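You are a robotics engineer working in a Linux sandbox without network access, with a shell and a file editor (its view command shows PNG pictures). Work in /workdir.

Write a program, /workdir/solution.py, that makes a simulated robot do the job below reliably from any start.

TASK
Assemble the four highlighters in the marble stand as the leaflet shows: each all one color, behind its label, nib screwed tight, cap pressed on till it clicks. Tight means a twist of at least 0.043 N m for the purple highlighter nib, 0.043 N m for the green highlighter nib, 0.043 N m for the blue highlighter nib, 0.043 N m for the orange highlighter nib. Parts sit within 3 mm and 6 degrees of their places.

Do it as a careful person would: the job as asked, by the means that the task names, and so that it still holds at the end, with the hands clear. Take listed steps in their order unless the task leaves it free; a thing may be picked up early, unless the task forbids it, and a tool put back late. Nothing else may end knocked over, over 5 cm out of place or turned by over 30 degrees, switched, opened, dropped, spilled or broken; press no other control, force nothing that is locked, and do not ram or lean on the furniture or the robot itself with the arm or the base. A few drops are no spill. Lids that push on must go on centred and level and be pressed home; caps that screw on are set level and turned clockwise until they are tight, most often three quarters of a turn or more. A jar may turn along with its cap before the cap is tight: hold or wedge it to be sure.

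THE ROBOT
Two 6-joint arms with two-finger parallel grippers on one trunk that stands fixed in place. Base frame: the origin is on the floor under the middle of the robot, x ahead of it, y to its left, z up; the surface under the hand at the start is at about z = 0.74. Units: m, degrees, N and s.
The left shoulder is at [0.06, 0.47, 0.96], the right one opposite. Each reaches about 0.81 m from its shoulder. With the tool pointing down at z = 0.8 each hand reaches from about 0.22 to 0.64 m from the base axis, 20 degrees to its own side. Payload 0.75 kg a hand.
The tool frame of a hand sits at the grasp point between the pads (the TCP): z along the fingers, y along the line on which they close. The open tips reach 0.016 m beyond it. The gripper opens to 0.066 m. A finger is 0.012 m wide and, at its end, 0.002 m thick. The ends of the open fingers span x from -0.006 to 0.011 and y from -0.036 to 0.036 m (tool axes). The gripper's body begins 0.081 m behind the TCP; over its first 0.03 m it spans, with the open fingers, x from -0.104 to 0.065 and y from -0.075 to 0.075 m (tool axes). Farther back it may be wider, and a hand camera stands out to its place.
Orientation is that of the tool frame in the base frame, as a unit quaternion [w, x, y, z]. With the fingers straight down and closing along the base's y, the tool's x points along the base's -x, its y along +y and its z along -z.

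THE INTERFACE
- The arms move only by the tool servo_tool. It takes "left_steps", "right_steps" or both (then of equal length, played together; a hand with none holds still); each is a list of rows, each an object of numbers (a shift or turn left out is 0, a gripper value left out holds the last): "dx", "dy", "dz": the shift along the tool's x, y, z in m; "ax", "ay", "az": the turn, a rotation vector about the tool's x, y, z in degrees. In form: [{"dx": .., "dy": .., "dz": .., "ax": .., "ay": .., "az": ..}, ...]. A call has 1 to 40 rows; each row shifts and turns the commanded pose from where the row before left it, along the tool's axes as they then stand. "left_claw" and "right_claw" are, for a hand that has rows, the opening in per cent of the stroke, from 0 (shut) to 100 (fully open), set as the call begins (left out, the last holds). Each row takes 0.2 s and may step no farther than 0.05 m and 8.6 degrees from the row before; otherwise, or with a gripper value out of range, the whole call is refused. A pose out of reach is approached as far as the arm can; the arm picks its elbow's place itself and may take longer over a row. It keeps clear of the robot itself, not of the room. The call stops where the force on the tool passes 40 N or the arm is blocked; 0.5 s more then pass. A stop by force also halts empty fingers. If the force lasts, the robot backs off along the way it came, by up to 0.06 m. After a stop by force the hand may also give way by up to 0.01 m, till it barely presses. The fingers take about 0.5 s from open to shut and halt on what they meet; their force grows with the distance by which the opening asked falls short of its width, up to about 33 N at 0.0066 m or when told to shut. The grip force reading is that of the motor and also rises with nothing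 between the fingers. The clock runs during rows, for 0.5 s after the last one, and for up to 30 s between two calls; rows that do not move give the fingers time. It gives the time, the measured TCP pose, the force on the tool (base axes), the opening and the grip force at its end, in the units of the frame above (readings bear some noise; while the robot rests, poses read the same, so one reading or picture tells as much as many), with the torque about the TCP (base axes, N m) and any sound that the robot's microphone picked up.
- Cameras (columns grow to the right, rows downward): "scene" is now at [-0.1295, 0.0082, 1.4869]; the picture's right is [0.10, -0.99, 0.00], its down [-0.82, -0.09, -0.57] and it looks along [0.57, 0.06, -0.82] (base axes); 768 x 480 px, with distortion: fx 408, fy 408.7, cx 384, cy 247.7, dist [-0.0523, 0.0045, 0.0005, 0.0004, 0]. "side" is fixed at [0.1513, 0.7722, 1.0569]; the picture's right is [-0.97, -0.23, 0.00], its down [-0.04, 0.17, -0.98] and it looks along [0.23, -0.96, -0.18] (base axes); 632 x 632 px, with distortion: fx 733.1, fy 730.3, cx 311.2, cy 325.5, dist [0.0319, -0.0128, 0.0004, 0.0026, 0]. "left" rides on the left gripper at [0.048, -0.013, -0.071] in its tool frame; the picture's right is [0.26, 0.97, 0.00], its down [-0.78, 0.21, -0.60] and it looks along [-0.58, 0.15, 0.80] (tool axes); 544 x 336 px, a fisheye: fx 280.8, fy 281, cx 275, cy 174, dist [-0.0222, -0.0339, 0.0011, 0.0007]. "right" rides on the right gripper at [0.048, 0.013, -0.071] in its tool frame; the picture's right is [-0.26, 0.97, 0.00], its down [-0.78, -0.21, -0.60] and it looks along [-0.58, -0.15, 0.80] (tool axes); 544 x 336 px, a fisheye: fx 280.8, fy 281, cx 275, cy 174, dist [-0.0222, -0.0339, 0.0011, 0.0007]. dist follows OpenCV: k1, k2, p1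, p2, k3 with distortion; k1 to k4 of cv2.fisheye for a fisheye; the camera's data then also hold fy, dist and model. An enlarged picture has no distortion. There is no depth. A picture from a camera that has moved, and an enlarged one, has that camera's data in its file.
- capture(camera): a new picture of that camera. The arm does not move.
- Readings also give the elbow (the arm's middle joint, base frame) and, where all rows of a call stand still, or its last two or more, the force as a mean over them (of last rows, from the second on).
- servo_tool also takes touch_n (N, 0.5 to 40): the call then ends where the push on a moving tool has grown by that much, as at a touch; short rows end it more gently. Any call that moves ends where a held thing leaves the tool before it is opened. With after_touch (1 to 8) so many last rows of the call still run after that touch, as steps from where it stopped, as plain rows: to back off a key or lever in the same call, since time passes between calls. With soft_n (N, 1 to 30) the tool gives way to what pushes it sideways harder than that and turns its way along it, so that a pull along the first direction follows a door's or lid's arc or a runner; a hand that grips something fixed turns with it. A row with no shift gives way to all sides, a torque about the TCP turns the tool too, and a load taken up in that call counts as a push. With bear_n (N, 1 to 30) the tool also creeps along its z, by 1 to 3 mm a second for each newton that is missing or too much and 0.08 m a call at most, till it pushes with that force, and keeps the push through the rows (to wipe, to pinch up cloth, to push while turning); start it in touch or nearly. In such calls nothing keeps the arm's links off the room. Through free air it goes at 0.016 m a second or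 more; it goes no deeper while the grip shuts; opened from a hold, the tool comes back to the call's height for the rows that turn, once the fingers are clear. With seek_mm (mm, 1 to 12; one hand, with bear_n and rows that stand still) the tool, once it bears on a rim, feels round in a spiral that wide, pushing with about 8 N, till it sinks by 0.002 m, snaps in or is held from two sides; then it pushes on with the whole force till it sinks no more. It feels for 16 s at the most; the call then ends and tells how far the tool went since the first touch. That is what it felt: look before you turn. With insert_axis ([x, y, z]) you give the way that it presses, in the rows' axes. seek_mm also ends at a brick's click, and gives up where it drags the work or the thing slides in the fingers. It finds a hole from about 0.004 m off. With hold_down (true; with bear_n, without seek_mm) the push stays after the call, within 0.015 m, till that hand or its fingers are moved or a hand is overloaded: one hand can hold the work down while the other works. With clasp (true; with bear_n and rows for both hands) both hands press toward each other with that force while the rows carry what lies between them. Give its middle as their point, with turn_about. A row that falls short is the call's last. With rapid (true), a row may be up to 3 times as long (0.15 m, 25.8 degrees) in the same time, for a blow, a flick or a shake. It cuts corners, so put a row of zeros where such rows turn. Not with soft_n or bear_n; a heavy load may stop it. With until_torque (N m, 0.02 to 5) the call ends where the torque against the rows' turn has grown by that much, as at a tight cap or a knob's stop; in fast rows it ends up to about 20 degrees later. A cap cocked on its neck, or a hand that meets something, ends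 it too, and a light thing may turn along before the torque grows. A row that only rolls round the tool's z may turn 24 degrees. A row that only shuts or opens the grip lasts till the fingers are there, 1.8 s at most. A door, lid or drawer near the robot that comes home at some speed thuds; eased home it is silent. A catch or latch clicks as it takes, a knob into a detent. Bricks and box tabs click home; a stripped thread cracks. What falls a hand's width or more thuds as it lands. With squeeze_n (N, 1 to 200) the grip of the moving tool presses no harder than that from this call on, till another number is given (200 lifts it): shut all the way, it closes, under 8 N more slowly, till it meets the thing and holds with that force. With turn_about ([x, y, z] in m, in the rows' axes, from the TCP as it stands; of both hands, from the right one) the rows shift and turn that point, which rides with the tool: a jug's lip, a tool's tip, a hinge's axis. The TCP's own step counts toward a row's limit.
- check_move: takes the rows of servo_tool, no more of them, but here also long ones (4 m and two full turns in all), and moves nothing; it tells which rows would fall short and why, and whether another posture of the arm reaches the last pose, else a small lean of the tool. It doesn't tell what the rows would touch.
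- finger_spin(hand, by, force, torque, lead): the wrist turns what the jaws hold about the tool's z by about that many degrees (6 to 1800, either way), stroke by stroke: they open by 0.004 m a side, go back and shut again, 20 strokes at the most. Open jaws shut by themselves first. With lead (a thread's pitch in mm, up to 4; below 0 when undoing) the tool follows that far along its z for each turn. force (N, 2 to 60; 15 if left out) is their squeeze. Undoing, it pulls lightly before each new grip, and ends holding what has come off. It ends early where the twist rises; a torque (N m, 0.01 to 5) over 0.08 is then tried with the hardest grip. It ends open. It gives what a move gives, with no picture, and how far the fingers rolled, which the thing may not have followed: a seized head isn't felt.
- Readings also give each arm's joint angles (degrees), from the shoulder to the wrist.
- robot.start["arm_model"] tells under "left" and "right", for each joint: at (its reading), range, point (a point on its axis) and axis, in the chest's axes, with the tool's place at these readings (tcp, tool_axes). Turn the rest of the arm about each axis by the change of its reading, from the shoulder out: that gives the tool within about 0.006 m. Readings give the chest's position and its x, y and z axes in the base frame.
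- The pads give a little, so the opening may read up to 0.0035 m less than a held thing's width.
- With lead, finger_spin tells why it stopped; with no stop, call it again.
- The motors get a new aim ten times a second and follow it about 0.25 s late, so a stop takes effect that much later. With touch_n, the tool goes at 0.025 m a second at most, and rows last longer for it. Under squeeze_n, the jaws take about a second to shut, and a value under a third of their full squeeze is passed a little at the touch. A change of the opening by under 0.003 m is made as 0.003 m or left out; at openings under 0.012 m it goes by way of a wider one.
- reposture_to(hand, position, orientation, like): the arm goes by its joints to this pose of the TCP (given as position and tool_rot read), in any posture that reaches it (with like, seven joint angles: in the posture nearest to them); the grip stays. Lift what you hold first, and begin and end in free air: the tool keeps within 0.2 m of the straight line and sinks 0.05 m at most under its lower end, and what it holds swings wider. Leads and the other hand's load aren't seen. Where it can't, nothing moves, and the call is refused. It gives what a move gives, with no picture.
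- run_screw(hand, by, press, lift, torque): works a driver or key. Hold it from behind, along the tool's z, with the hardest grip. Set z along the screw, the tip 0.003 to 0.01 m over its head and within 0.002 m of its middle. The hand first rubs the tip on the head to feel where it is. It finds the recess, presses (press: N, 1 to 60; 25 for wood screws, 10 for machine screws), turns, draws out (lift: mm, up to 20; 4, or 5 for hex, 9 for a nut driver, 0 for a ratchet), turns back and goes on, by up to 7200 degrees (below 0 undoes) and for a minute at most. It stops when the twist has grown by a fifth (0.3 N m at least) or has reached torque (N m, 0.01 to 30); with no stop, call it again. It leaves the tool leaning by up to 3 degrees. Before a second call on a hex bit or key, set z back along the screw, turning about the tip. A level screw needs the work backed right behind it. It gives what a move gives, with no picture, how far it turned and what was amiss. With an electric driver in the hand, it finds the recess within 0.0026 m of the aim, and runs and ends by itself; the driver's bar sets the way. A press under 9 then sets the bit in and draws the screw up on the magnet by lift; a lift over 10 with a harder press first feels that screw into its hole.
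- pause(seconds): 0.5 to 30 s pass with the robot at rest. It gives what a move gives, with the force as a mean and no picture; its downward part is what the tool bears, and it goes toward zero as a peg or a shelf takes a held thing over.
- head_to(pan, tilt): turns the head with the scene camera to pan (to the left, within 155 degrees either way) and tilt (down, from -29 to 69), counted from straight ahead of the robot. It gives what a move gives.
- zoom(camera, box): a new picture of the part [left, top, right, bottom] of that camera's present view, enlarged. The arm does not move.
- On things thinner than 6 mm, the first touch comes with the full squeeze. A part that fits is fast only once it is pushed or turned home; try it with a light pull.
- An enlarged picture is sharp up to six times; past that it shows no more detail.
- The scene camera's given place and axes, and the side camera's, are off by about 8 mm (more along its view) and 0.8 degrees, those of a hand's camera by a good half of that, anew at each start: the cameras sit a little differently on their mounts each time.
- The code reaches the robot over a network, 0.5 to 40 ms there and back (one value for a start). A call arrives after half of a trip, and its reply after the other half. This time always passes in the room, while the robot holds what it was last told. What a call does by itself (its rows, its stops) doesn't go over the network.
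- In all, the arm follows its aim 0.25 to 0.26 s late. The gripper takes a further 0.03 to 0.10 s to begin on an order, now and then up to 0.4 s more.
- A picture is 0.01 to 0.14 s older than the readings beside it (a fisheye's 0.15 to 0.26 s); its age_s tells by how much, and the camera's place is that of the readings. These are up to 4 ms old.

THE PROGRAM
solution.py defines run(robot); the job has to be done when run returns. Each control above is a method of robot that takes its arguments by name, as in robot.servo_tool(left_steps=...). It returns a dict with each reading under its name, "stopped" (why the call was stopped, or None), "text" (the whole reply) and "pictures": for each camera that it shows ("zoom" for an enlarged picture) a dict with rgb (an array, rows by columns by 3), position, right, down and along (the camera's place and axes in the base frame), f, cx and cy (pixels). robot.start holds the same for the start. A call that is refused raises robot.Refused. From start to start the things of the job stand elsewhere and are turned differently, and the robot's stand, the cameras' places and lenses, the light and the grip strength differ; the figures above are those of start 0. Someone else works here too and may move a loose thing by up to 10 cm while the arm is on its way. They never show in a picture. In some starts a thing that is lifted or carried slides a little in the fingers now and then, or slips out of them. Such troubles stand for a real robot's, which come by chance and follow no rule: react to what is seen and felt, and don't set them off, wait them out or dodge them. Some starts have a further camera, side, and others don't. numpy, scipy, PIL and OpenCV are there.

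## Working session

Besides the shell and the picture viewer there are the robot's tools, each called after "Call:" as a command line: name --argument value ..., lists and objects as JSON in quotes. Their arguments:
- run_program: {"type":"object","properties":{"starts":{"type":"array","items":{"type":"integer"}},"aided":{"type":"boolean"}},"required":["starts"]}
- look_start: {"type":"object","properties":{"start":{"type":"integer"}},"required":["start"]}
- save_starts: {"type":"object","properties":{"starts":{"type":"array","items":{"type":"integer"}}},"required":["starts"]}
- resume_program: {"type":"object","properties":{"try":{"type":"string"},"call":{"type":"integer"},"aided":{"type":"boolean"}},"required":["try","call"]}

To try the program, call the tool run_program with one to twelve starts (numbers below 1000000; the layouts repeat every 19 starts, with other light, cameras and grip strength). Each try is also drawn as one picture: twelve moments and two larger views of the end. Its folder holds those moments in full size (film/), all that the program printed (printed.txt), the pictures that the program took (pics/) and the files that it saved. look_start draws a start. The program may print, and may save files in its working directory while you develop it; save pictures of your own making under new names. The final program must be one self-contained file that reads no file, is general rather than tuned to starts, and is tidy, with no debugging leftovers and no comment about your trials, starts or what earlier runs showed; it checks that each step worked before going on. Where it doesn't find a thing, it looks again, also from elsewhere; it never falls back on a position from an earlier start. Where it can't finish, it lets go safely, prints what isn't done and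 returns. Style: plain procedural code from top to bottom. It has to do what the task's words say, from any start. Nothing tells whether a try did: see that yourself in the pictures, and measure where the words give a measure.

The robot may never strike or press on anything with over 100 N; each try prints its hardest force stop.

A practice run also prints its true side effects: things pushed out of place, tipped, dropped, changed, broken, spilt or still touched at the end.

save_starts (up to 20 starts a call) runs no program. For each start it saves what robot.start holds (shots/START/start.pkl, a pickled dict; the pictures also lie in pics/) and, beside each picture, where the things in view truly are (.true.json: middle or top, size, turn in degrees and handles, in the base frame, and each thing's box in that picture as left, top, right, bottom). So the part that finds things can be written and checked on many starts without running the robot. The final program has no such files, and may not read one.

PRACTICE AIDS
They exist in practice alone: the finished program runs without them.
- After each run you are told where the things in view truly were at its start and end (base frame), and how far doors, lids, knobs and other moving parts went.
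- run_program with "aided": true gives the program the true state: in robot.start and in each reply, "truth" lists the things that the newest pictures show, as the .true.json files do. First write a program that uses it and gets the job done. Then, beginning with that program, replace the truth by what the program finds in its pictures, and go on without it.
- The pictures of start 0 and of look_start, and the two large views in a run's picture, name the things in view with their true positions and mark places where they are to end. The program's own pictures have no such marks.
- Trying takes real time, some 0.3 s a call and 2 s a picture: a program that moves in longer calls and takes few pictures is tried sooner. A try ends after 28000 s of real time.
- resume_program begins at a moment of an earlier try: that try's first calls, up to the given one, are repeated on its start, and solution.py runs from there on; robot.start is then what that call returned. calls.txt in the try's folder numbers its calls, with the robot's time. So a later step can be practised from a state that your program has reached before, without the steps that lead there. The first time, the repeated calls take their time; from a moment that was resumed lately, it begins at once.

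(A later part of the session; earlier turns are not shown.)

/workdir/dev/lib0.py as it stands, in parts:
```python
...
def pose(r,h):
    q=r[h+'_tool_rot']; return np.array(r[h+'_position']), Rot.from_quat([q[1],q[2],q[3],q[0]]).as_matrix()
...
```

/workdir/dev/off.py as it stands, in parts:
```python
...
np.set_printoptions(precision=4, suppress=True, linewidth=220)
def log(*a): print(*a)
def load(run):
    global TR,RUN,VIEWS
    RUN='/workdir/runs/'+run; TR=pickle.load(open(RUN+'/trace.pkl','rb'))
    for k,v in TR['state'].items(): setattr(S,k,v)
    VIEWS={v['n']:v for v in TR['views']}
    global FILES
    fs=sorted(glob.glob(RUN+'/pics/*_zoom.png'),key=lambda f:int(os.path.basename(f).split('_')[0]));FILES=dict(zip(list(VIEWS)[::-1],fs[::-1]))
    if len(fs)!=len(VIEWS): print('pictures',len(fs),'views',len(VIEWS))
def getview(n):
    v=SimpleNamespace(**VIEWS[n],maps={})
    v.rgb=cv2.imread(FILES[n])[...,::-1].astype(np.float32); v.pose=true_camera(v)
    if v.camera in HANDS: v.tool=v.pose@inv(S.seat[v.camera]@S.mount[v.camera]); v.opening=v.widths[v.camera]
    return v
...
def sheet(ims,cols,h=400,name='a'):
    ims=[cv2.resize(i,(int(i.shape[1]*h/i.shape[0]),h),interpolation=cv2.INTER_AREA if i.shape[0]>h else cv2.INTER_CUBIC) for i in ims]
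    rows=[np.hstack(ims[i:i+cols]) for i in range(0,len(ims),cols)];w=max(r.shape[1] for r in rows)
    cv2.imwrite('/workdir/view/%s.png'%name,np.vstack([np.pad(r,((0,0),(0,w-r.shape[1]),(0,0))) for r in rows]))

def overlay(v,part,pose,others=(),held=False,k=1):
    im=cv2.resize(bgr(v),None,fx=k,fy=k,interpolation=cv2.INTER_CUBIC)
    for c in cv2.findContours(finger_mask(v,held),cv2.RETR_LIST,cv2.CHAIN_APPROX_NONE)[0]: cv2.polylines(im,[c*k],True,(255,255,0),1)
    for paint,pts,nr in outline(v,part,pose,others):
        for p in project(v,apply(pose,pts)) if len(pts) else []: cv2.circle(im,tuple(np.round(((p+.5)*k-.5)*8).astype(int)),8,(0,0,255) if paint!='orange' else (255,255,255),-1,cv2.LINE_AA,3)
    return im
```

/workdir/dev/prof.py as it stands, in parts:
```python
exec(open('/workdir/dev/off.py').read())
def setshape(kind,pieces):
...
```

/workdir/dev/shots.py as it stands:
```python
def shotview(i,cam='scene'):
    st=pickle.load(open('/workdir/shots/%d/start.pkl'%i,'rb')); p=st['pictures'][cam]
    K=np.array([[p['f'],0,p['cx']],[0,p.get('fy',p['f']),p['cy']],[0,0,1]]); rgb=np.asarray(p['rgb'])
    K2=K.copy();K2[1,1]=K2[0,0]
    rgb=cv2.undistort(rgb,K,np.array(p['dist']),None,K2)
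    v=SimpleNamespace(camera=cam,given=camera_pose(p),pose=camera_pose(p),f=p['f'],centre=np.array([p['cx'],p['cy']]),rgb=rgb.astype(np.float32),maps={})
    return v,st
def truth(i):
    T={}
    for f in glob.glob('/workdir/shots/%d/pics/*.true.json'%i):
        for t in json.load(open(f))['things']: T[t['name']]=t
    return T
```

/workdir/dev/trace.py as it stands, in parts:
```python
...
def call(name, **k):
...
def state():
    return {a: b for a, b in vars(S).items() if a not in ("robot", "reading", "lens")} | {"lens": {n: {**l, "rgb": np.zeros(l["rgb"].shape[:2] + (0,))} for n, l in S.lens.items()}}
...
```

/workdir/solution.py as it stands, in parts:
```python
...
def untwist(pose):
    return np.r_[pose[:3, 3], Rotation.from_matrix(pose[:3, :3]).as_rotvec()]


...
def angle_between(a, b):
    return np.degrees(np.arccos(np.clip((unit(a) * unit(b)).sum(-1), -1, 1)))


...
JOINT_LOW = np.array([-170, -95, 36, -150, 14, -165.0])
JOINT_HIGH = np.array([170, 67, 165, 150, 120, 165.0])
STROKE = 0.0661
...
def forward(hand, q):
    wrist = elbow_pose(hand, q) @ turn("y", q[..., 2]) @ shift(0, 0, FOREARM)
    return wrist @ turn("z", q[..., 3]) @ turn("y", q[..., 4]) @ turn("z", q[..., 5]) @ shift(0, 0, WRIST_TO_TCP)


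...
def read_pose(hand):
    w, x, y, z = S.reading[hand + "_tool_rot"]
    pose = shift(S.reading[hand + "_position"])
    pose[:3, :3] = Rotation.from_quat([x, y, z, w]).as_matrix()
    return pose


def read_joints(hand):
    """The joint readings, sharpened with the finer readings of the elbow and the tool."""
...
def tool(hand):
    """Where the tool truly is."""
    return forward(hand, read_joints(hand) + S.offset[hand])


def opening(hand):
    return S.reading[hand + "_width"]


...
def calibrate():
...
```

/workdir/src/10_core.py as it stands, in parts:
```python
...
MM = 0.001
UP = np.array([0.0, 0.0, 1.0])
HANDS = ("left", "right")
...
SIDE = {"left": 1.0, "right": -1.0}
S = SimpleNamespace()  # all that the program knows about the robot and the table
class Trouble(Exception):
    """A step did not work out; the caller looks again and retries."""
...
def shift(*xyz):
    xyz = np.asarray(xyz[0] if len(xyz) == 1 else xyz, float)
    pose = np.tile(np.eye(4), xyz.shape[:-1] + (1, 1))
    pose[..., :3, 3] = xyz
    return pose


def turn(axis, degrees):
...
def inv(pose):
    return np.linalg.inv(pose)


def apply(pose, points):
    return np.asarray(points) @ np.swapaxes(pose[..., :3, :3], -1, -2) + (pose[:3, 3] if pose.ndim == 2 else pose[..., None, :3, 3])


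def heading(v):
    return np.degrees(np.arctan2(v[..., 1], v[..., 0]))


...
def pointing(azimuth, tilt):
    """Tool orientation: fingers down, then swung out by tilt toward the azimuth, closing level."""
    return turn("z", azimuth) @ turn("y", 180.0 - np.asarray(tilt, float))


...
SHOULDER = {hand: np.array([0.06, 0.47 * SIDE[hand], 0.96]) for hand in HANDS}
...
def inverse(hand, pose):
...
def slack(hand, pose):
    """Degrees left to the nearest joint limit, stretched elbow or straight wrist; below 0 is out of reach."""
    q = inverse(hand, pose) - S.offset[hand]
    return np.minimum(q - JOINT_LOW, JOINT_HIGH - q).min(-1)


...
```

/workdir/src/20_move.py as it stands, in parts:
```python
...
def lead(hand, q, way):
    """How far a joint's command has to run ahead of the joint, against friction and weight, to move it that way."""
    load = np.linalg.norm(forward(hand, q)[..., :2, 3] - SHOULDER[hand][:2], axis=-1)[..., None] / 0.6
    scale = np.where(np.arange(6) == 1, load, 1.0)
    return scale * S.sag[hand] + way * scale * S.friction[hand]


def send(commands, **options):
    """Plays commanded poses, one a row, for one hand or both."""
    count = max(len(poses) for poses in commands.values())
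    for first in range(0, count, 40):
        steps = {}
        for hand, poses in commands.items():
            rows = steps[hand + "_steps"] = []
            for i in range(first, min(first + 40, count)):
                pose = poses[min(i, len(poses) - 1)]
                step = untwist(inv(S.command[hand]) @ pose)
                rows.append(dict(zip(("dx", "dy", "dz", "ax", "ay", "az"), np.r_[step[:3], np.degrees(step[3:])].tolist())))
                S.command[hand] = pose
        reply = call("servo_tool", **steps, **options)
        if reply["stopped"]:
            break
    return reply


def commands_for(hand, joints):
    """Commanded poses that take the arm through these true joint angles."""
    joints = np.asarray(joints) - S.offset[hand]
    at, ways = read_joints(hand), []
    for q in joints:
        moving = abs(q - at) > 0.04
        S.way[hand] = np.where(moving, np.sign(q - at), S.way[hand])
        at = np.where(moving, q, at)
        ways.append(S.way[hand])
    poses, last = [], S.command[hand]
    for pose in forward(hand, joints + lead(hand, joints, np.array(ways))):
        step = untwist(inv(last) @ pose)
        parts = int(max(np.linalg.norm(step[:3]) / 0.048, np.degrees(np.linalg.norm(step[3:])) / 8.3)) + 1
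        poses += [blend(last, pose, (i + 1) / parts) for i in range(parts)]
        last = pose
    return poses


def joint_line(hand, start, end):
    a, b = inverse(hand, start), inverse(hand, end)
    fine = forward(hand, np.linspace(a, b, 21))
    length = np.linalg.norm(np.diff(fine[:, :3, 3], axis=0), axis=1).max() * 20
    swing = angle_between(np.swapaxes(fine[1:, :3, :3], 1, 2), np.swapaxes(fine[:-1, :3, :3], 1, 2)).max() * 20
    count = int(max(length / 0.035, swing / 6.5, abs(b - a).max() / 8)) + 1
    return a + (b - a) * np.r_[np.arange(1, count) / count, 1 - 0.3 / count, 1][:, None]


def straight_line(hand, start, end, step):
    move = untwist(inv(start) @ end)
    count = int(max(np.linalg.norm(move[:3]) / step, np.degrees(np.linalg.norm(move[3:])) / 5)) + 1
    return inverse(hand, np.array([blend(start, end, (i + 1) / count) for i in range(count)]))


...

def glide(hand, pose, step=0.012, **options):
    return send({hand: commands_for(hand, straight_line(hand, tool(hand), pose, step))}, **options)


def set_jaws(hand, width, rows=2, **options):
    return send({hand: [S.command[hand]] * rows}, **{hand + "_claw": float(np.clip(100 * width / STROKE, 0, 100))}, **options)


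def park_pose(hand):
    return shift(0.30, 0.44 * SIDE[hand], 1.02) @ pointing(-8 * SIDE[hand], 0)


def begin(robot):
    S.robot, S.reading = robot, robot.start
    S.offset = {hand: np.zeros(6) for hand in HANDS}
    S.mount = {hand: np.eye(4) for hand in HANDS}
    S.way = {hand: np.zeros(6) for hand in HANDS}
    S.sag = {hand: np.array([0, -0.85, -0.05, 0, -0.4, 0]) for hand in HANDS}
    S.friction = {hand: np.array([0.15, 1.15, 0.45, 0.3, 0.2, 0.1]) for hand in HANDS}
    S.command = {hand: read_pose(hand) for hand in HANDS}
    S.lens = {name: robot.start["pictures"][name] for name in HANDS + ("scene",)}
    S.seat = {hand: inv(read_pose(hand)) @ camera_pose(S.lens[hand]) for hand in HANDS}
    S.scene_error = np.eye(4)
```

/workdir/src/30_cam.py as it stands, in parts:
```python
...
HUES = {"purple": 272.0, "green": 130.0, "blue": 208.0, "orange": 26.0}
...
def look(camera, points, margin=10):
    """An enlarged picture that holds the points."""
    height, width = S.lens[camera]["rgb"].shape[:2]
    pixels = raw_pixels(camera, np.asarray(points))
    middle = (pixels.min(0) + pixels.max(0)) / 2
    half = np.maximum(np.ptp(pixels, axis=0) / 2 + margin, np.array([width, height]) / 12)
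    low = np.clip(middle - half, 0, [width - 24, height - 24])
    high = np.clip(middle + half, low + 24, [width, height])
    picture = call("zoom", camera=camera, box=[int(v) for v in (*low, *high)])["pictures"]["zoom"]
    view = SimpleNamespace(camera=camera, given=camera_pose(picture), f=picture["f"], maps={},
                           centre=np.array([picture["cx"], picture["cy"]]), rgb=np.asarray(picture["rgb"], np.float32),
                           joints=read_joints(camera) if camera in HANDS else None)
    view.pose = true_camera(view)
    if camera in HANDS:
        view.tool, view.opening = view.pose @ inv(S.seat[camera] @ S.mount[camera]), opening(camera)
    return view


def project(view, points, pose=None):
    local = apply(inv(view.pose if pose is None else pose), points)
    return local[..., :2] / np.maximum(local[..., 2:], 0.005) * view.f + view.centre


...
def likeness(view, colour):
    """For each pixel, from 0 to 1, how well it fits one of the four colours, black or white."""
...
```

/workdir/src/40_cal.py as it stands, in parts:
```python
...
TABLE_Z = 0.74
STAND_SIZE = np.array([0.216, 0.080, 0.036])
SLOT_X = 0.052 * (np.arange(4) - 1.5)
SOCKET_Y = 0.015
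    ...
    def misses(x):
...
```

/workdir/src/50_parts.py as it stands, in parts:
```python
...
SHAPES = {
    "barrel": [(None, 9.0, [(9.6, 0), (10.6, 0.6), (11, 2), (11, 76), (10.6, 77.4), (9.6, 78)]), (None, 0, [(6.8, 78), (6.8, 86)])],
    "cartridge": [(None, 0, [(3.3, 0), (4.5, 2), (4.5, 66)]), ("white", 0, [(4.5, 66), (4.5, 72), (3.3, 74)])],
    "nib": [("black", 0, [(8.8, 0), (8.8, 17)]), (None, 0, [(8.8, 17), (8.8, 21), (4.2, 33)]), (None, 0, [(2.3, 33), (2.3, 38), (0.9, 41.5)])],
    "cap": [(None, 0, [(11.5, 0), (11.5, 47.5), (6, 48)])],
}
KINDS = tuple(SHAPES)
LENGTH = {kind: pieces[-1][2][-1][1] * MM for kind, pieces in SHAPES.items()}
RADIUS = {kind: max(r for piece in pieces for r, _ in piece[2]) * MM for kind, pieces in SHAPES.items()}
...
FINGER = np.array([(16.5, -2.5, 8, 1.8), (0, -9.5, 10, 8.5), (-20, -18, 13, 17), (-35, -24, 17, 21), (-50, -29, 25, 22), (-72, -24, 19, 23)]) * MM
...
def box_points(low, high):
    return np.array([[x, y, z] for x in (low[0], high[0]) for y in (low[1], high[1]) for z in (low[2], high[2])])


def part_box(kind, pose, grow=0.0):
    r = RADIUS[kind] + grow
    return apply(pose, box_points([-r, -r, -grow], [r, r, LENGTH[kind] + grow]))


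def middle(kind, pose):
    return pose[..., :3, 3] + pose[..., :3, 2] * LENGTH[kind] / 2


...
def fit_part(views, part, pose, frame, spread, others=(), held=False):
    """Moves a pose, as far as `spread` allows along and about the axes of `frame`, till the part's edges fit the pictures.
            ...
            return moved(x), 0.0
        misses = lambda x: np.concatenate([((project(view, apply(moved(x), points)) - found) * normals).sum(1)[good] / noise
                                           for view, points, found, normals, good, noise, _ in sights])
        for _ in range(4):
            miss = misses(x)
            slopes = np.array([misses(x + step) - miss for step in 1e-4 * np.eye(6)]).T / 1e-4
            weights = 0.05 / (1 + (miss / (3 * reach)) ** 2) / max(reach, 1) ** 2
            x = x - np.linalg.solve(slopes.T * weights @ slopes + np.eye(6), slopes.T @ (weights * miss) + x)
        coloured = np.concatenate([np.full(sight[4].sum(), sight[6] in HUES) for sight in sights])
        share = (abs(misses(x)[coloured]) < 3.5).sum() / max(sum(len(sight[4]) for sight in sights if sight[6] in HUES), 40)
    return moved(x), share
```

```bash
cd /workdir; python3 - <<'E'
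s=open('src/50_parts.py').read()
a=s.index('    "barrel": ['); b=s.index('}\nKINDS')
s=s[:a]+'''    "barrel": [(None, 6.9, [(9.7, 0), (10.6, 0.4), (11, 1.3), (11, 76.7), (10.6, 77.6), (9.7, 78)]), (None, 0, [(6.6, 78), (6.6, 85.5), (6.2, 86)])],
    "cartridge": [(None, 0, [(3.3, 0), (4.5, 1.7), (4.5, 68.2)]), ("white", 0, [(4.5, 68.2), (4.5, 72.3), (3.3, 74)])],
    "nib": [("black", 0, [(9.1, 0), (9.1, 18)]), (None, 0, [(9.1, 18), (9.1, 23.8), (4.2, 33)]), (None, 0, [(2.45, 33), (2.45, 37.8), (0.9, 41.5)])],
    "cap": [(None, 0, [(11.35, 0), (11.35, 46.6), (6, 47.8)])],
'''+s[b:]
open('src/50_parts.py','w').write(s)
E
cat > src/60_plan.py <<'E'


# ---------------------------------------------------------------- free room, and choosing grips

VOXEL = 3 * MM
ROOM_LOW = np.array([0.12, -0.48, TABLE_Z])
ROOM_SHAPE = np.array([220, 350, 84])
ROOMY = 60 * MM
RACK_SIZE = np.array([0.172, 0.040, 0.028])
PAD = np.array([1, 0, 9]) * MM
GRIP_HEIGHT = {"barrel": 62 * MM, "cartridge": 63 * MM, "nib": 15 * MM, "cap": 30 * MM}
TILTS = np.arange(-135, 136, 7.5)
AZIMUTHS = np.arange(0, 360, 7.5)
LYING = turn("y", 90)


def gap_for(kind):
    """The jaws' opening on the way to a part."""
    return 2 * RADIUS[kind] + 13 * MM


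def gripper_balls(hand, width):
    """The gripper as balls (x, y, z, radius) in the tool's frame."""
    balls = [(0, y, -86, 17) for y in range(-62, 63, 15)] + [(-2, 0, -115, 30), (0, 0, -150, 38), (0, 0, -190, 38)]
    balls += [(-80, -8, -108, 24), (-80, 8, -108, 24), (-50, 0, -112, 15), (54, -14 * SIDE[hand], -80, 13), (32, -14 * SIDE[hand], -82, 8)]
    balls = [np.array(ball) * MM for ball in balls]
    for z in np.array([16.5, 9, 0, -10, -21, -33, -46, -58, -70]) * MM:
        x0, x1, thick = (np.interp(-z, -FINGER[:, 0], FINGER[:, i]) for i in (1, 2, 3))
        for x in np.linspace(x0, x1, int((x1 - x0) / 0.016) + 2):
            balls += [(x, side * (width / 2 + y), z, 0) for side in (-1, 1) for y in (0, thick)]
    return np.array(balls)


def carve(room, pose, half, corner=0.0):
    """Enters a box with rounded upright edges, centred on the pose, into the grid of distances."""
    ends = (apply(pose, box_points(-half, half)) - ROOM_LOW) / VOXEL
    low = np.clip(ends.min(0) - ROOMY / VOXEL, 0, ROOM_SHAPE).astype(int)
    high = np.clip(ends.max(0) + ROOMY / VOXEL, 0, ROOM_SHAPE).astype(int)
    window = tuple(slice(a, b) for a, b in zip(low, high))
    beyond = abs(apply(inv(pose), np.moveaxis(np.mgrid[window], 0, -1) * VOXEL + ROOM_LOW)) - half
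    across = np.linalg.norm(np.maximum(beyond[..., :2] + corner, 0), axis=-1) - corner
    room[window] = np.minimum(room[window], np.hypot(np.maximum(across, 0), np.maximum(beyond[..., 2], 0)))


def free_room(without=()):
    """For each grid point, the distance to the nearest thing."""
    room = S.fixtures.copy()
    for part in S.parts.values():
        if part.pose is not None and part not in without:
            r, length = RADIUS[part.kind], LENGTH[part.kind]
            carve(room, part.pose @ shift(0, 0, length / 2), np.array([r, r, length / 2]), r - SHAPES[part.kind][0][1] * MM)
    return room


def distance_in(room, points):
    cells = np.clip(np.round((points - ROOM_LOW) / VOXEL).astype(np.int32), 0, ROOM_SHAPE - 1)
    return room[cells[..., 0], cells[..., 1], cells[..., 2]]


def clearance(room, hand, tools, width):
    """How far the gripper stays from things; the fingertips may come down to the table."""
    balls = gripper_balls(hand, width)
    points = apply(tools, balls[:, :3])
    over_table = points[..., 2] - TABLE_Z + np.where(balls[:, 2] > -5 * MM, 9 * MM, 0)
    return (np.minimum(distance_in(room, points), over_table) - balls[:, 3]).min(-1)


def grip(kind, azimuth, tilt):
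    """The tool's pose in the frame of the part that it grips."""
    return shift(0, 0, GRIP_HEIGHT[kind]) @ pointing(azimuth, tilt) @ shift(-PAD)


def is_upright(pose):
    return pose[2, 2] > 0.7


def merits(room, hand, kind, poses, least_tilt=-180):
    """For each pose of a part, tilt and azimuth, how easy that grip is: about 1 at best, below 0 if it can't be done."""
    poses = np.asarray(poses)
    grips = grip(kind, *np.meshgrid(AZIMUTHS, TILTS))
    sensible = np.einsum("pi,tai->pta", poses[:, 2, :3], grips[..., :3, 2]) < -0.25
    sensible &= abs(np.einsum("pi,tai->pta", poses[:, 2, :3], grips[..., :3, 1])) < 0.06
    sensible &= (TILTS >= least_tilt)[:, None] & (AZIMUTHS % (90 if kind == "barrel" else 7.5 if len(poses) < 9 else 15) == 0)
    p, t, a = np.nonzero(sensible)
    tools = poses[p] @ grips[t, a]
    spare = np.minimum(slack(hand, tools), slack(hand, shift(0, 0, 0.07) @ tools) + 2)
    fits = spare > 0
    tools, spare = tools[fits], spare[fits]
    gaps = np.minimum(*(clearance(room, hand, shift(0, 0, up) @ tools, gap_for(kind)) for up in (0, 0.02)))
    joints = inverse(hand, tools)
    merit = np.full(sensible.shape, -9.0)
    merit[p[fits], t[fits], a[fits]] = (np.tanh(np.minimum(spare / 9, gaps / (9 * MM))) + 0.1 * np.tanh(spare / 25) + 0.1 * np.tanh(gaps / 0.02)
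                                        - 0.2 * (abs(joints[:, 3]) / 120) ** 2 - 0.1 * (joints[:, 5] / 160) ** 2 - 0.1 * tools[:, 2, 0] ** 4)
    return merit


def resting_places(room, kind):
    """Poses on bare table, far from other things, in which a part can be put down to be gripped anew."""
    spots = S.bare[np.linalg.norm(S.bare[:, None, :2] - np.array(list(SHOULDER.values()))[:, :2], axis=2).min(1) < 0.62]
    space = np.minimum(*(distance_in(room, spots + up * UP) for up in (0.01, 0.04))) - 0.05 * abs(spots[:, 1])
    poses = []
    for _ in range(26):
        best = np.argmax(space)
        if space[best] > 22 * MM:
            spot = shift(spots[best])
            if kind != "cartridge":
                poses += [spot @ turn("z", yaw) for yaw in (range(0, 90, 15) if kind == "barrel" else [0])]
            if kind != "barrel" and distance_in(room, spots[best] + 0.01 * UP) > LENGTH[kind] / 2 + 16 * MM:
                poses += [spot @ shift(0, 0, RADIUS[kind]) @ turn("z", yaw) @ LYING @ shift(0, 0, -LENGTH[kind] / 2) for yaw in range(0, 360, 20)]
        space[np.linalg.norm(spots - spots[best], axis=1) < 0.035] = -1
    return poses


def plan(part, goal, stack):
    """The next leg of a part's way to its goal: hand, tilt, azimuth to take it at, pose to bring it to, azimuth there."""
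    room, kind = free_room(without=[part]), part.kind
    near_goal = free_room(without=[part] + stack)
    take = np.array([merits(room, hand, kind, [part.pose])[0] for hand in HANDS])
    fit = np.array([merits(near_goal, hand, kind, [goal], 14)[0] for hand in HANDS])
    if kind == "nib":
        fit = np.min([np.roll(fit, i, axis=2) + 0.04 * i for i in range(5)], 0)
    take = take - part.failed
    worth = fit.max(2)
    direct = np.minimum(take.max(2), worth) + 0.1 * (take.max(2) + worth)
    rests = resting_places(room, kind) if direct.max() < 0.8 else []
    if rests:
        there = np.array([merits(room, hand, kind, rests) for hand in HANDS]).swapaxes(0, 1)
        toll = np.array([0.25 if is_upright(rest) else 0.3 for rest in rests]) + 0.2 * (kind == "cartridge")
        for _ in range(2):
            onward = np.minimum(there.max(3), worth).max((1, 2))
            via = np.minimum(there.max(3), onward[:, None, None]) - toll[:, None, None]
            worth = np.maximum(worth, via.max(0))
        relayed = np.minimum(via, take.max(2) - toll[:, None, None]) + 0.1 * (take.max(2) + via)
        if relayed.max() > direct.max():
            r, h, t = np.unravel_index(relayed.argmax(), relayed.shape)
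            if min(take[h, t].max(), there[r, h, t].max()) > 0:
                return SimpleNamespace(hand=HANDS[h], tilt=TILTS[t], take=AZIMUTHS[take[h, t].argmax()], pose=rests[r],
                                       put=AZIMUTHS[there[r, h, t].argmax()], final=False, merit=relayed.max())
    h, t = np.unravel_index(direct.argmax(), direct.shape)
    if min(take[h, t].max(), fit[h, t].max()) <= 0:
        raise Trouble("no grip has room")
    return SimpleNamespace(hand=HANDS[h], tilt=TILTS[t], take=AZIMUTHS[take[h, t].argmax()], pose=goal,
                           put=AZIMUTHS[fit[h, t].argmax()], final=True, merit=direct.max())
E
cat >> dev/shots.py <<'E'
E
cat > dev/fromtruth.py <<'E'
class Part(SimpleNamespace):
    __eq__=object.__eq__; __hash__=object.__hash__
def world_from_truth(T,stand=True):
    S.parts={}
    for t in T:
        w=t['name'].split(); c=np.array(t['centre'])
        if w[-1]=='stand':
            if stand: S.stand=shift(c[0],c[1],.776)@turn('z',t['yaw'])
            continue
        if w[-1] not in KINDS: continue
        k=w[-1]; P=shift(c)@turn('z',t['yaw'])@turn('y',t['tilt'])@shift(0,0,-LENGTH[k]/2)
        S.parts[k,w[0]]=Part(kind=k,colour=w[0],pose=P,failed=0)
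    room=np.full(ROOM_SHAPE,ROOMY,np.float32)
    carve(room,S.stand@shift(0,0,-.018),STAND_SIZE/2)
    cs=np.array([p.pose[:3,3] for p in S.parts.values() if p.kind=='cartridge'])
    if len(cs)==4:
        d=np.linalg.svd(cs-cs.mean(0))[2][0]; carve(room,shift(*cs.mean(0)[:2],TABLE_Z+RACK_SIZE[2]/2)@turn('z',heading(d)),RACK_SIZE/2)
    carve(room,shift(.07,0,.79),np.array([.10,.6,.045]))
    S.fixtures=room
    S.bare=np.array([[x,y,TABLE_Z] for x in np.arange(.30,.58,.01) for y in np.arange(-.2,.28,.01)])
SOCKET_DEPTH=.030
def goal_of(kind,colour):
    k=['purple','green','blue','orange'].index(colour)
    return S.stand@shift(SLOT_X[k],SOCKET_Y,-SOCKET_DEPTH+{'barrel':0,'cartridge':.04,'nib':.078,'cap':.078}[kind])
E
python3 - <<'E'
exec(open('/workdir/dev/off.py').read()); exec(open('/workdir/dev/shots.py').read()); exec(open('/workdir/dev/fromtruth.py').read())
import time
S.offset={h:np.zeros(6) for h in HANDS}
for i in (0,1,3,6,10,16):
    world_from_truth(truth(i).values()); t0=time.time(); out=[]
    for kind in KINDS:
        for c in HUES:
            if (kind,c) not in S.parts: continue
            p=S.parts[kind,c]; g=goal_of(kind,c); txt=kind[:3]+c[0]+('' if is_upright(p.pose) else '_')+':'
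            for k in range(4):
                try: L=plan(p,g,[q for q in S.parts.values() if q.colour==c and KINDS.index(q.kind)<KINDS.index(kind)])
                except Trouble: txt+='FAIL';break
                txt+='%s%.0f(%.1f)%s'%(L.hand[0].upper(),L.tilt,L.merit,'' if L.final else '>' if is_upright(L.pose) else '_'); p.pose=L.pose
                if L.final: break
            p.pose=g@shift(0,0,-.03*(kind=='cartridge')); out.append(txt)
    print(i,round(time.time()-t0),' '.join(out))
E
```

```text
0 4 barp:L38(1.1) barg:L45(1.0) barb:L22(1.0)>R30(1.3) baro:R52(1.0) carp:L30(1.3) carg:R30(1.3) carb:R30(1.3) caro:R15(1.4) nibp:R45(0.9) nibg_:R-90(0.7)_R45(1.0) nibb:R22(1.2) nibo:R15(1.3) capp:R45(1.0) capg:R30(1.2) capb:R22(1.3)
1 5 barp:L15(1.3) barg:L15(1.3) barb:L15(1.3) baro:L15(1.3) carp:L15(1.4) carg:L15(1.4) carb:L15(1.4) caro:L15(1.4) nibp:L30(1.0) nibg_:R98(0.1)_R45(0.9) nibb:R38(1.2) nibo:L22(1.3) capp:R8(1.0)>L30(1.3) capg:R45(1.0) capb:R38(1.3)
3 3 barp:L15(1.3) barg:L15(1.3) barb:L30(1.2) baro:L8(0.8)>R38(1.1) carp:L15(1.4) carg:L22(1.3) carb:L30(1.3) caro:R30(1.3) nibp_:L60(1.0) nibg:R45(1.0) nibb:R38(1.1) nibo:R30(1.2) capp:R52(1.0) capg:R45(1.1) capb:R38(1.2)
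6 6 barp:L30(1.2) barg:L15(1.3) barb:L15(1.4) baro:L15(1.3) carp:L22(1.3) carg:L15(1.4) carb:L15(1.3) caro:L15(1.4) nibp:L30(1.2) nibg:R38(0.5)>L22(1.3) nibb:R45(-0.1)>L30(1.2) nibo_:L90(0.7)_L68(1.1) capp:R52(1.0) capg:L38(1.1) capb:R8(1.1)>L15(1.4)
10 4 barp:L15(1.3) barg:L15(1.2) barb:L30(1.1) baro:R45(1.1) carp:L15(1.3) carg:L15(1.4) carb:L22(1.3) caro:L30(1.3) nibp:L30(1.2) nibg_:L60(0.8) nibb_:R52(0.2) nibo:R38(1.2) capp:R22(1.1)>L15(1.4) capg_:L52(1.0) capb_:R52(0.9)
16 8 barp:L15(1.3) barg:L15(1.0) barb:L30(1.0) baro:L45(1.0) carp:L15(1.3) carg:L22(1.3) carb:L30(1.3) caro:L38(1.3) nibp_:R-75(0.7)_L60(1.1) nibg:R22(0.7)>L30(1.2) nibb:R15(0.8)>L38(1.1) nibo_:R90(0.6)_L45(0.9) capp:R38(0.7)>L30(1.3) capg:L38(1.2) capb:R22(0.9)>L38(1.1)
```

```bash
cd /workdir; python3 - <<'E'
s=open('src/20_move.py').read()
s=s.replace('''        reply = call("servo_tool", **steps, **options)
        if reply["stopped"]:
            break
    return reply
''','''        reply = call("servo_tool", **steps, **options)
        short = "out of reach" in reply["text"]
        if reply["stopped"] or short:
            for hand in commands:
                take_over(hand)
            raise Trouble(reply["stopped"] or "a pose was out of reach")
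    return reply


def take_over(hand):
    """Sets the commanded pose, which a stop leaves unknown, to where the arm is."""
    pose = forward(hand, read_joints(hand) + S.sag[hand])
    x, y, z, w = Rotation.from_matrix(pose[:3, :3]).as_quat().tolist()
    call("reposture_to", hand=hand, position=pose[:3, 3].tolist(), orientation=[w, x, y, z], like=list(S.reading[hand + "_joint angles"]))
    S.command[hand], S.trim[hand] = pose, np.zeros(3)
''')
s=s.replace('''    for pose in forward(hand, joints + lead(hand, joints, np.array(ways))):''','''    for pose in shift(S.trim[hand]) @ forward(hand, joints + lead(hand, joints, np.array(ways))):''')
s=s.replace('''max(length / 0.035, swing / 6.5, abs(b - a).max() / 8)''','''max(length / 0.04, swing / 7.2, abs(b - a).max() / 9)''')
s=s.replace('''def glide(hand, pose, step=0.012, **options):
    return send({hand: commands_for(hand, straight_line(hand, tool(hand), pose, step))}, **options)
''','''def glide(hand, pose, step=0.008, still=0, **options):
    poses = commands_for(hand, straight_line(hand, tool(hand), pose, step))
    return send({hand: poses + poses[-1:] * still}, **options)


def glide_true(hand, pose, point, step=0.008, still=0):
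    """Glides through free air and trims the later moves by what this one missed at a point of the tool; gives that miss."""
    glide(hand, pose, step, still)
    miss = apply(pose, point) - apply(tool(hand), point)
    S.trim[hand] = S.trim[hand] + np.clip(miss, -6 * MM, 6 * MM)
    return miss
''')
s=s.replace('''    S.command = {hand: read_pose(hand) for hand in HANDS}
''','''    S.command, S.trim = {}, {}
    S.held = {hand: None for hand in HANDS}
''')
s=s.replace('''    S.scene_error = np.eye(4)
''','''    S.scene_error = np.eye(4)
    for hand in HANDS:
        take_over(hand)
''')
open('src/20_move.py','w').write(s)
s=open('src/30_cam.py').read()
s=s.replace('''    low = np.clip(middle - half, 0, [width - 24, height - 24])''','''    half[0] = max(half[0], half[1], half[1] + (abs(middle[1] - height / 2) - height / 2) * 2) if camera in HANDS else half[0]
    low = np.clip(middle - half, 0, [width - 24, height - 24])''') if 0 else s
open('src/30_cam.py','w').write(s)
E
cat > src/70_act.py <<'E'


# ---------------------------------------------------------------- taking, carrying and putting down

def raised(pose, height):
    return shift(0, 0, height) @ pose


def load_balls(hand):
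    balls = gripper_balls(hand, opening(hand))
    if S.held[hand]:
        part, seat = S.held[hand]
        axis = apply(seat, [[0, 0, z] for z in np.linspace(0.005, LENGTH[part.kind] - 0.005, 5)])
        balls = np.vstack([balls, np.c_[axis, np.full(5, RADIUS[part.kind])]])
    return balls


def travel(hand, goal, **options):
    """Goes straight up, over everything on the table, and straight down to the goal."""
    balls = load_balls(hand)
    tops = [part_box(part.kind, part.pose)[:, 2].max() for part in S.parts.values() if part.pose is not None]
    floor = max(tops + [TABLE_Z + 0.09]) + 0.022

    def above_all(pose):
        points = apply(pose, balls[:, :3])
        lift = max(floor - (points[:, 2] - balls[:, 3]).min(), 0)
        while lift < 0.25 and (distance_in(S.fixtures, points + lift * UP) - balls[:, 3]).min() < 12 * MM:
            lift += 0.01
        return raised(pose, lift)

    start = tool(hand)
    across = np.array([above_all(pose) for pose in forward(hand, joint_line(hand, above_all(start), above_all(goal)))])
    down = straight_line(hand, above_all(goal), goal, 0.022)
    joints = np.vstack([straight_line(hand, start, above_all(start), 0.025), inverse(hand, across), down])
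    S.trim[hand] = np.zeros(3)
    poses = commands_for(hand, np.clip(joints, JOINT_LOW - 2 + S.offset[hand], JOINT_HIGH + 2 + S.offset[hand]))
    send({hand: poses + poses[-1:] * 2}, **options)


def claw(hand, width):
    return {hand + "_claw": float(np.clip(100 * width / STROKE, 0, 100))}


def others_than(*parts):
    return [part for part in S.parts.values() if part.pose is not None and part not in parts]


def level_frame(pose):
    return turn("z", heading(pose[:3, 2]))


def check_part(hand, part):
    """Measures a resting part from close by."""
    view = look(hand, part_box(part.kind, part.pose, 6 * MM))
    spread = (4, 4, 0.7, 1, 1, 10) if is_upright(part.pose) else (4, 4, 0.7, 0.1, 1, 10)
    pose, share = fit_part([view], part, part.pose, level_frame(part.pose), spread, others_than(part))
    log("check", part.kind, part.colour, round(share, 2), ((pose - part.pose)[:3, 3] / MM).round(1), angle_between(pose[:3, 2], part.pose[:3, 2]).round(1))
    if share < 0.5:
        raise Trouble(f"the {part.colour} {part.kind} is not where it was")
    part.pose = pose


def check_held(hand, also=()):
    """Measures how the held part sits in the fingers."""
    part, seat = S.held[hand]
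    view = look(hand, np.vstack([part_box(part.kind, tool(hand) @ seat, 4 * MM), *also]))
    pose, share = fit_part([view], part, view.tool @ seat, shift(-view.tool[:3, 3]) @ view.tool, (3, 1, 3, 0.7, 6, 0.7), others_than(part), held=True)
    log("held", part.kind, round(share, 2), (apply(inv(view.tool) @ pose, [0, 0, GRIP_HEIGHT[part.kind]]) / MM).round(1),
        np.degrees(untwist(inv(view.tool) @ pose @ inv(seat))[3:]).round(1), "width", opening(hand))
    if share < 0.4:
        raise Trouble(f"the {part.colour} {part.kind} does not sit in the fingers as it should")
    S.held[hand] = part, inv(view.tool) @ pose
    return view


def take(part, leg):
    hand = leg.hand
    hold = lambda: part.pose @ grip(part.kind, leg.take, leg.tilt)
    over = part_box(part.kind, part.pose)[:, 2].max() - apply(hold(), PAD)[2] + 0.024
    travel(hand, raised(hold(), over), **claw(hand, gap_for(part.kind)))
    check_part(hand, part)
    for height in (over - 0.009, 5 * MM, 0):
        log("  take miss", (glide_true(hand, raised(hold(), height), PAD) / MM).round(1))
    set_jaws(hand, 0, rows=3)
    seat = inv(hold()) @ part.pose @ turn("z", leg.take)
    log("  gripped", opening(hand), S.reading[hand + "_grasp_force"], (apply(inv(hold()) @ tool(hand), PAD) / MM - PAD / MM).round(1))
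    if abs(opening(hand) - 2 * RADIUS[part.kind] + 1.5 * MM) > 3 * MM:
        raise Trouble(f"the fingers missed the {part.colour} {part.kind}")
    S.held[hand], part.pose = (part, seat), None
    glide(hand, raised(tool(hand), 0.035), 0.012)


def holding_at(hand, pose, azimuth):
    """The tool's pose that puts the held part at this pose."""
    return pose @ turn("z", azimuth) @ inv(S.held[hand][1])


def let_go(hand, pose):
    part, _ = S.held[hand]
    set_jaws(hand, gap_for(part.kind), rows=2)
    S.held[hand], part.pose = None, pose
E
cat >> dev/trace.py <<'E'
import copy as _cp, zlib as _zl, base64 as _b64
def checkpoint(name):
    st=state(); st.pop("fixtures",None)
    fx=_zl.compress(np.round(S.fixtures/0.0005).astype(np.uint8).tobytes()) if hasattr(S,"fixtures") else None
    _T.setdefault("check",{})[name]=(_n[0],_pk.dumps(dict(st=_plain(st),fx=fx))); log("CHECKPOINT",name,_n[0])
def _plain(st):
    st=dict(st); P=st.get("parts",{})
    st["held"]={h:(v and ((v[0].kind,v[0].colour),v[1])) for h,v in st["held"].items()}
    st["parts"]={k:dict(vars(p)) for k,p in P.items()}
    return st
def _unplain(st):
    for k,v in st.items(): setattr(S,k,v)
    S.parts={k:Part(**d) for k,d in st["parts"].items()}
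    S.held={h:(v and (S.parts[v[0]],v[1])) for h,v in st["held"].items()}
def restore(robot):
    n,blob=_pk.loads(_zl.decompress(_b64.b64decode(SAVED))); d=_pk.loads(blob); _unplain(d["st"]); _n[0]=n
    if d["fx"]: S.fixtures=np.frombuffer(_zl.decompress(d["fx"]),np.uint8).reshape(ROOM_SHAPE).astype(np.float32)*0.0005
    S.robot,S.reading=robot,robot.start
def dump():
    st=state(); st.pop("fixtures",None); _T["state"]=_plain(st)
    _pk.dump(_T, open("trace.pkl", "wb")); log("real time", round(_time.time() - _t0))
def tr(*names):
    call("capture",camera="scene")
    return [(t["name"],t["centre"],t["yaw"],t["tilt"]) for t in _T.get("truth",[]) if any(all(w in t["name"] for w in n.split()) for n in names)]
E
cat > dev/build.sh <<'E'
#!/bin/bash
# usage: build.sh experiment.py [run checkpoint]
cd /workdir; cat src/[1-8]*.py dev/trace.py dev/fromtruth.py "$1" > solution.py
if [ -n "$2" ]; then python3 - "$2" "$3" >> solution.py <<'P'
import sys,pickle,zlib,base64
c=pickle.load(open('/workdir/runs/%s/trace.pkl'%sys.argv[1],'rb'))['check'][sys.argv[2]]
print('SAVED=%r'%base64.b64encode(zlib.compress(pickle.dumps(c)))); print('resume at call',c[0],file=sys.stderr)
P
fi
python3 -m py_compile solution.py
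E
python3 - <<'E'
s=open('/workdir/dev/off.py').read()
s=s.replace("    for k,v in TR['state'].items(): setattr(S,k,v)\n","""    for k,v in TR['state'].items(): setattr(S,k,v)
    if 'parts' in TR['state']: S.parts={k:Part(**d) for k,d in S.parts.items()}
""").replace("def log(*a)","""if 'Part' not in globals():
    class Part(SimpleNamespace):
        __eq__=object.__eq__; __hash__=object.__hash__
def log(*a)""")
open('/workdir/dev/off.py','w').write(s)
E
cat > dev/e3.py <<'E'
def status(h,goal,foot):
    return "miss",((apply(goal,foot)-apply(tool(h),foot))/MM).round(1),"rot",np.degrees(untwist(goal@inv(tool(h)))[3:]).round(1),"F",S.reading[h+"_contact_force"]
def park(h): travel(h,park_pose(h))
def over_goal(kind,colour,entry):
    p=S.parts[kind,colour]; g=goal_of(kind,colour)
    L=plan(p,g,[q for q in S.parts.values() if q.colour==colour and KINDS.index(q.kind)<KINDS.index(kind)]); log(vars(L)|dict(pose=0)); h=L.hand
    take(p,L)
    travel(h,holding_at(h,raised(entry,.03),L.put))
    check_held(h,[part_box('cartridge',entry@shift(0,0,-.06),.008)[1::2]])
    return p,L,h
def main(robot):
    begin(robot); calibrate()
    world_from_truth(robot.start['truth'],False)
    for p in S.parts.values(): p.pose=shift(.002,.003,0)@p.pose
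    checkpoint('cal')
    for c in('purple','orange'):
        g=goal_of('barrel',c); entry=raised(g,.03)
        p,L,h=over_goal('barrel',c,entry); foot=S.held[h][1][:3,3]
        for z in(.015,.006,.002): log(z,(glide_true(h,holding_at(h,raised(entry,z),L.put),foot,.005)/MM).round(1))
        check_held(h,[part_box('cartridge',entry@shift(0,0,-.06),.008)[1::2]])
        for z in(-.004,-.012,-.022,-.029,-.034,-.039):
            G=holding_at(h,raised(entry,z),L.put); r=glide(h,G,.005); log(z,*status(h,G,foot))
        log('foot at',apply(inv(S.stand)@tool(h),foot))
        let_go(h,g); glide(h,raised(tool(h),.05),.012,2); check_part(h,p); log('in stand',apply(inv(S.stand),p.pose[:3,3]),tr(c+' barrel'))
        park(h)
    checkpoint('barrels')
    for c in('purple','orange'):
        b=S.parts['barrel',c]; entry=S.stand@shift(apply(inv(S.stand)@b.pose,[0,0,.086]))
        p,L,h=over_goal('cartridge',c,entry); foot=S.held[h][1][:3,3]
        for z in(.015,.006,.002): log(z,(glide_true(h,holding_at(h,raised(entry,z),L.put),foot,.005)/MM).round(1))
        check_held(h,[part_box('cartridge',entry@shift(0,0,-.06),.008)[1::2]])
        for z in(-.004,-.012,-.025,-.035,-.045):
            G=holding_at(h,raised(entry,z),L.put); r=glide(h,G,.005); log(z,*status(h,G,foot))
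        let_go(h,raised(entry,-.07)); glide(h,raised(tool(h),.03),.012,2); look(h,part_box('barrel',b.pose,.01)); log(tr(c+' barrel',c+' cartridge'))
        park(h)
    checkpoint('carts')
E
dev/build.sh dev/e3.py
```

```text
(no output)
```

Call:
run_program --starts '[0]' --aided true

```text
start 0: the program crashed; ended at 83 s after 51 calls; force stops 0; side effects: none; picture: runs/011_start0/film.png
truly, at the start (base frame, m): marble desk stand middle [0.507, -0.034, 0.758], turned -101.0 degrees; purple highlighter barrel middle [0.335, -0.151, 0.783], turned 5.0 degrees; purple ink cartridge middle [0.384, 0.018, 0.782], turned -90.0 degrees; green highlighter barrel middle [0.506, 0.211, 0.783], turned -115.0 degrees; green ink cartridge middle [0.384, -0.066, 0.782], turned -90.0 degrees; blue highlighter barrel middle [0.524, 0.107, 0.783], turned 180.0 degrees; blue ink cartridge middle [0.385, 0.06, 0.782], turned -90.0 degrees; orange highlighter barrel middle [0.346, 0.162, 0.783], turned -140.0 degrees; orange ink cartridge middle [0.384, -0.024, 0.782], turned -90.0 degrees; purple highlighter nib middle [0.457, -0.187, 0.761], turned -85.0 degrees; purple barrel cap middle [0.581, -0.304, 0.764], turned -99.0 degrees; green highlighter nib middle [0.407, -0.22, 0.749], turned -67.0 degrees; green barrel cap middle [0.302, -0.271, 0.764], turned -105.0 degrees; blue highlighter nib middle [0.397, -0.135, 0.761], turned -108.0 degrees; blue barrel cap middle [0.404, -0.304, 0.764], turned -53.0 degrees; orange highlighter nib middle [0.461, -0.257, 0.761], turned -91.0 degrees
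truly, at the end (base frame, m): marble desk stand middle [0.507, -0.034, 0.758], turned -101.0 degrees; purple highlighter barrel middle [0.335, -0.151, 0.783], turned 5.0 degrees; purple ink cartridge middle [0.384, 0.018, 0.782], turned -90.0 degrees; green highlighter barrel middle [0.506, 0.211, 0.783], turned -115.0 degrees; green ink cartridge middle [0.384, -0.066, 0.782], turned -90.0 degrees; blue highlighter barrel middle [0.524, 0.107, 0.783], turned 180.0 degrees; blue ink cartridge middle [0.385, 0.06, 0.782], turned -90.0 degrees; orange highlighter barrel middle [0.346, 0.162, 0.783], turned -140.0 degrees; orange ink cartridge middle [0.384, -0.024, 0.782], turned -90.0 degrees; purple highlighter nib middle [0.457, -0.187, 0.761], turned -85.0 degrees; purple barrel cap middle [0.581, -0.304, 0.764], turned -99.0 degrees; green highlighter nib middle [0.407, -0.22, 0.749], turned -67.0 degrees; green barrel cap middle [0.302, -0.271, 0.764], turned -105.0 degrees; blue highlighter nib middle [0.397, -0.135, 0.761], turned -108.0 degrees; blue barrel cap middle [0.404, -0.304, 0.764], turned -53.0 degrees; orange highlighter nib middle [0.461, -0.257, 0.761], turned -91.0 degrees
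Traceback (most recent call last):
  File "solution.py", line 932, in run
    try: main(robot)
         ~~~~^^^^^^^
  File "solution.py", line 999, in main
    p,L,h=over_goal('barrel',c,entry); foot=S.held[h][1][:3,3]
          ~~~~~~~~~^^^^^^^^^^^^^^^^^^
  File "solution.py", line 988, in over_goal
    take(p,L)
    ~~~~^^^^^
  File "solution.py", line 883, in take
    check_part(hand, part)
    ~~~~~~~~~~^^^^^^^^^^^^
  File "solution.py", line 861, in check_part
    raise Trouble(f"the {part.colour} {part.kind} is not where it was")
<run_path>.Trouble: the purple barrel is not where it was
```

```bash
cd /workdir; cut -c1-260 runs/011_start0/log.txt
```

```text
[49 77s] calibration 21 [0.2 0.9 3.2 1.1 1.5 1.7 2.5 0.8 1.5 0.7 2.2 0.7 0.8 3.2 1.2 1.1 2.  0.8 0.6 1.  1.5] {'left': array([ 0.0698, -0.0112,  0.0929,  1.1477,  0.3853,  2.4912]), 'right': array([ 0.1064,  0.1762, -0.5299,  0.5869, -0.7958, -2.7654])} [array
[49 77s] CHECKPOINT cal 49
[49 77s] {'hand': 'left', 'tilt': np.float64(37.5), 'take': np.float64(270.0), 'pose': 0, 'put': np.float64(90.0), 'final': True, 'merit': np.float64(1.142040681982277)}
[51 83s] check barrel purple 0.0 [ 0.6 -0.6 -0.3] 0.2
[51 83s] real time 66
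```

```bash
cd /workdir; python3 - <<'E'
exec(open('/workdir/dev/off.py').read())
load('011_start0'); v=getview(51); p=S.parts['barrel','purple']; print(v.f,v.centre,v.pose[:3,3],v.tool[:3,3])
print(project(v,part_box('barrel',p.pose)).round())
sheet([overlay(v,p,p.pose,others_than(p)),np.dstack([likeness(v,'purple')*255]*3).astype(np.uint8)],2,544)
E
```

```text
709.4 [182.3 546.2] [ 0.3099 -0.0598  0.8742] [ 0.3356 -0.1403  0.8458]
[[231.  34.]
 [153. 435.]
 [267. -93.]
 [181. 365.]
 [338.  70.]
 [286. 468.]
 [392. -47.]
 [343. 407.]]
```

View /workdir/view/a.png

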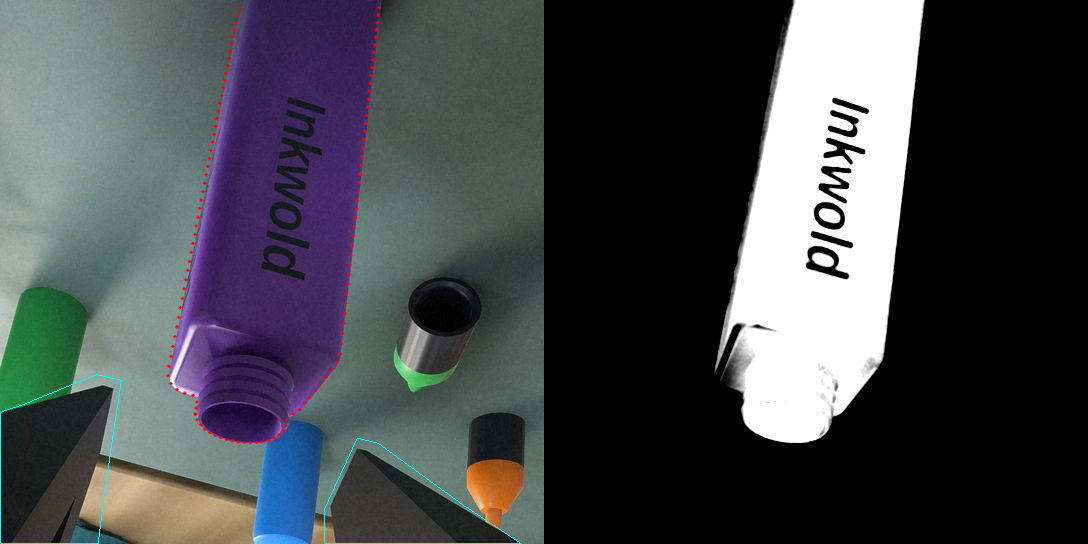

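```bash
cd /workdir; python3 - <<'E'
exec(open('/workdir/dev/off.py').read())
src=open('src/50_parts.py').read().replace("        coloured = np","        print(reach,[(len(s[4]),s[4].sum()) for s in sights],(x*spread).round(4),np.percentile(misses(x),[10,30,50,70,90]).round(1))\n        coloured = np")
exec(src)
load('011_start0'); v=getview(51); p=S.parts['barrel','purple']
print(fit_part([v],p,p.pose,np.eye(4),(4,4,.7,1,1,10),others_than(p))[1])
likeness(v,'purple')
for y in(60,300,370):
    x0=int(np.interp(y,[60,300,370],[226,182,168])); print(y,[tuple(int(a) for a in v.maps['hsv'][y,x]*[1,100,100]) for x in range(x0-2,x0+20,2)])
E
```

```text
4 [(99, np.int64(95)), (22, np.int64(22))] [ 0.0007 -0.0003 -0.0002 -0.0055 -0.0104  0.0639] [-4.1 -0.9  0.5  2.7  4.4]
3 [(100, np.int64(96)), (22, np.int64(22))] [ 0.0008 -0.0007 -0.0003 -0.0096 -0.0116  0.054 ] [-4.1 -1.   0.7  2.4  4.4]
2 [(102, np.int64(98)), (22, np.int64(22))] [ 0.0009 -0.0011 -0.0003 -0.0179 -0.0149  0.0462] [-4.6 -0.9  0.5  1.9  3.3]
1.2 [(102, np.int64(98)), (22, np.int64(22))] [ 0.0011 -0.0016 -0.0004 -0.0283 -0.0175  0.036 ] [-4.1 -0.7  0.2  1.5  3.3]
0.6 [(103, np.int64(52)), (22, np.int64(20))] [ 0.0005 -0.0005 -0.0003 -0.002  -0.0019  0.0243] [-1.3 -0.2 -0.   0.4  1.5]
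0.0
60 [(173, 12, 35), (176, 12, 35), (207, 13, 36), (249, 27, 46), (254, 37, 51), (252, 37, 51), (255, 40, 50), (260, 50, 46), (263, 56, 44), (262, 58, 41), (262, 59, 37)]
300 [(162, 14, 59), (179, 12, 55), (238, 24, 45), (260, 37, 66), (264, 44, 70), (267, 52, 64), (269, 57, 60), (268, 62, 54), (268, 64, 48), (268, 64, 44), (268, 66, 42)]
370 [(162, 12, 56), (210, 11, 58), (264, 33, 65), (266, 30, 79), (259, 9, 98), (250, 5, 99), (265, 18, 83), (267, 35, 65), (267, 31, 69), (266, 32, 67), (267, 33, 66)]
```

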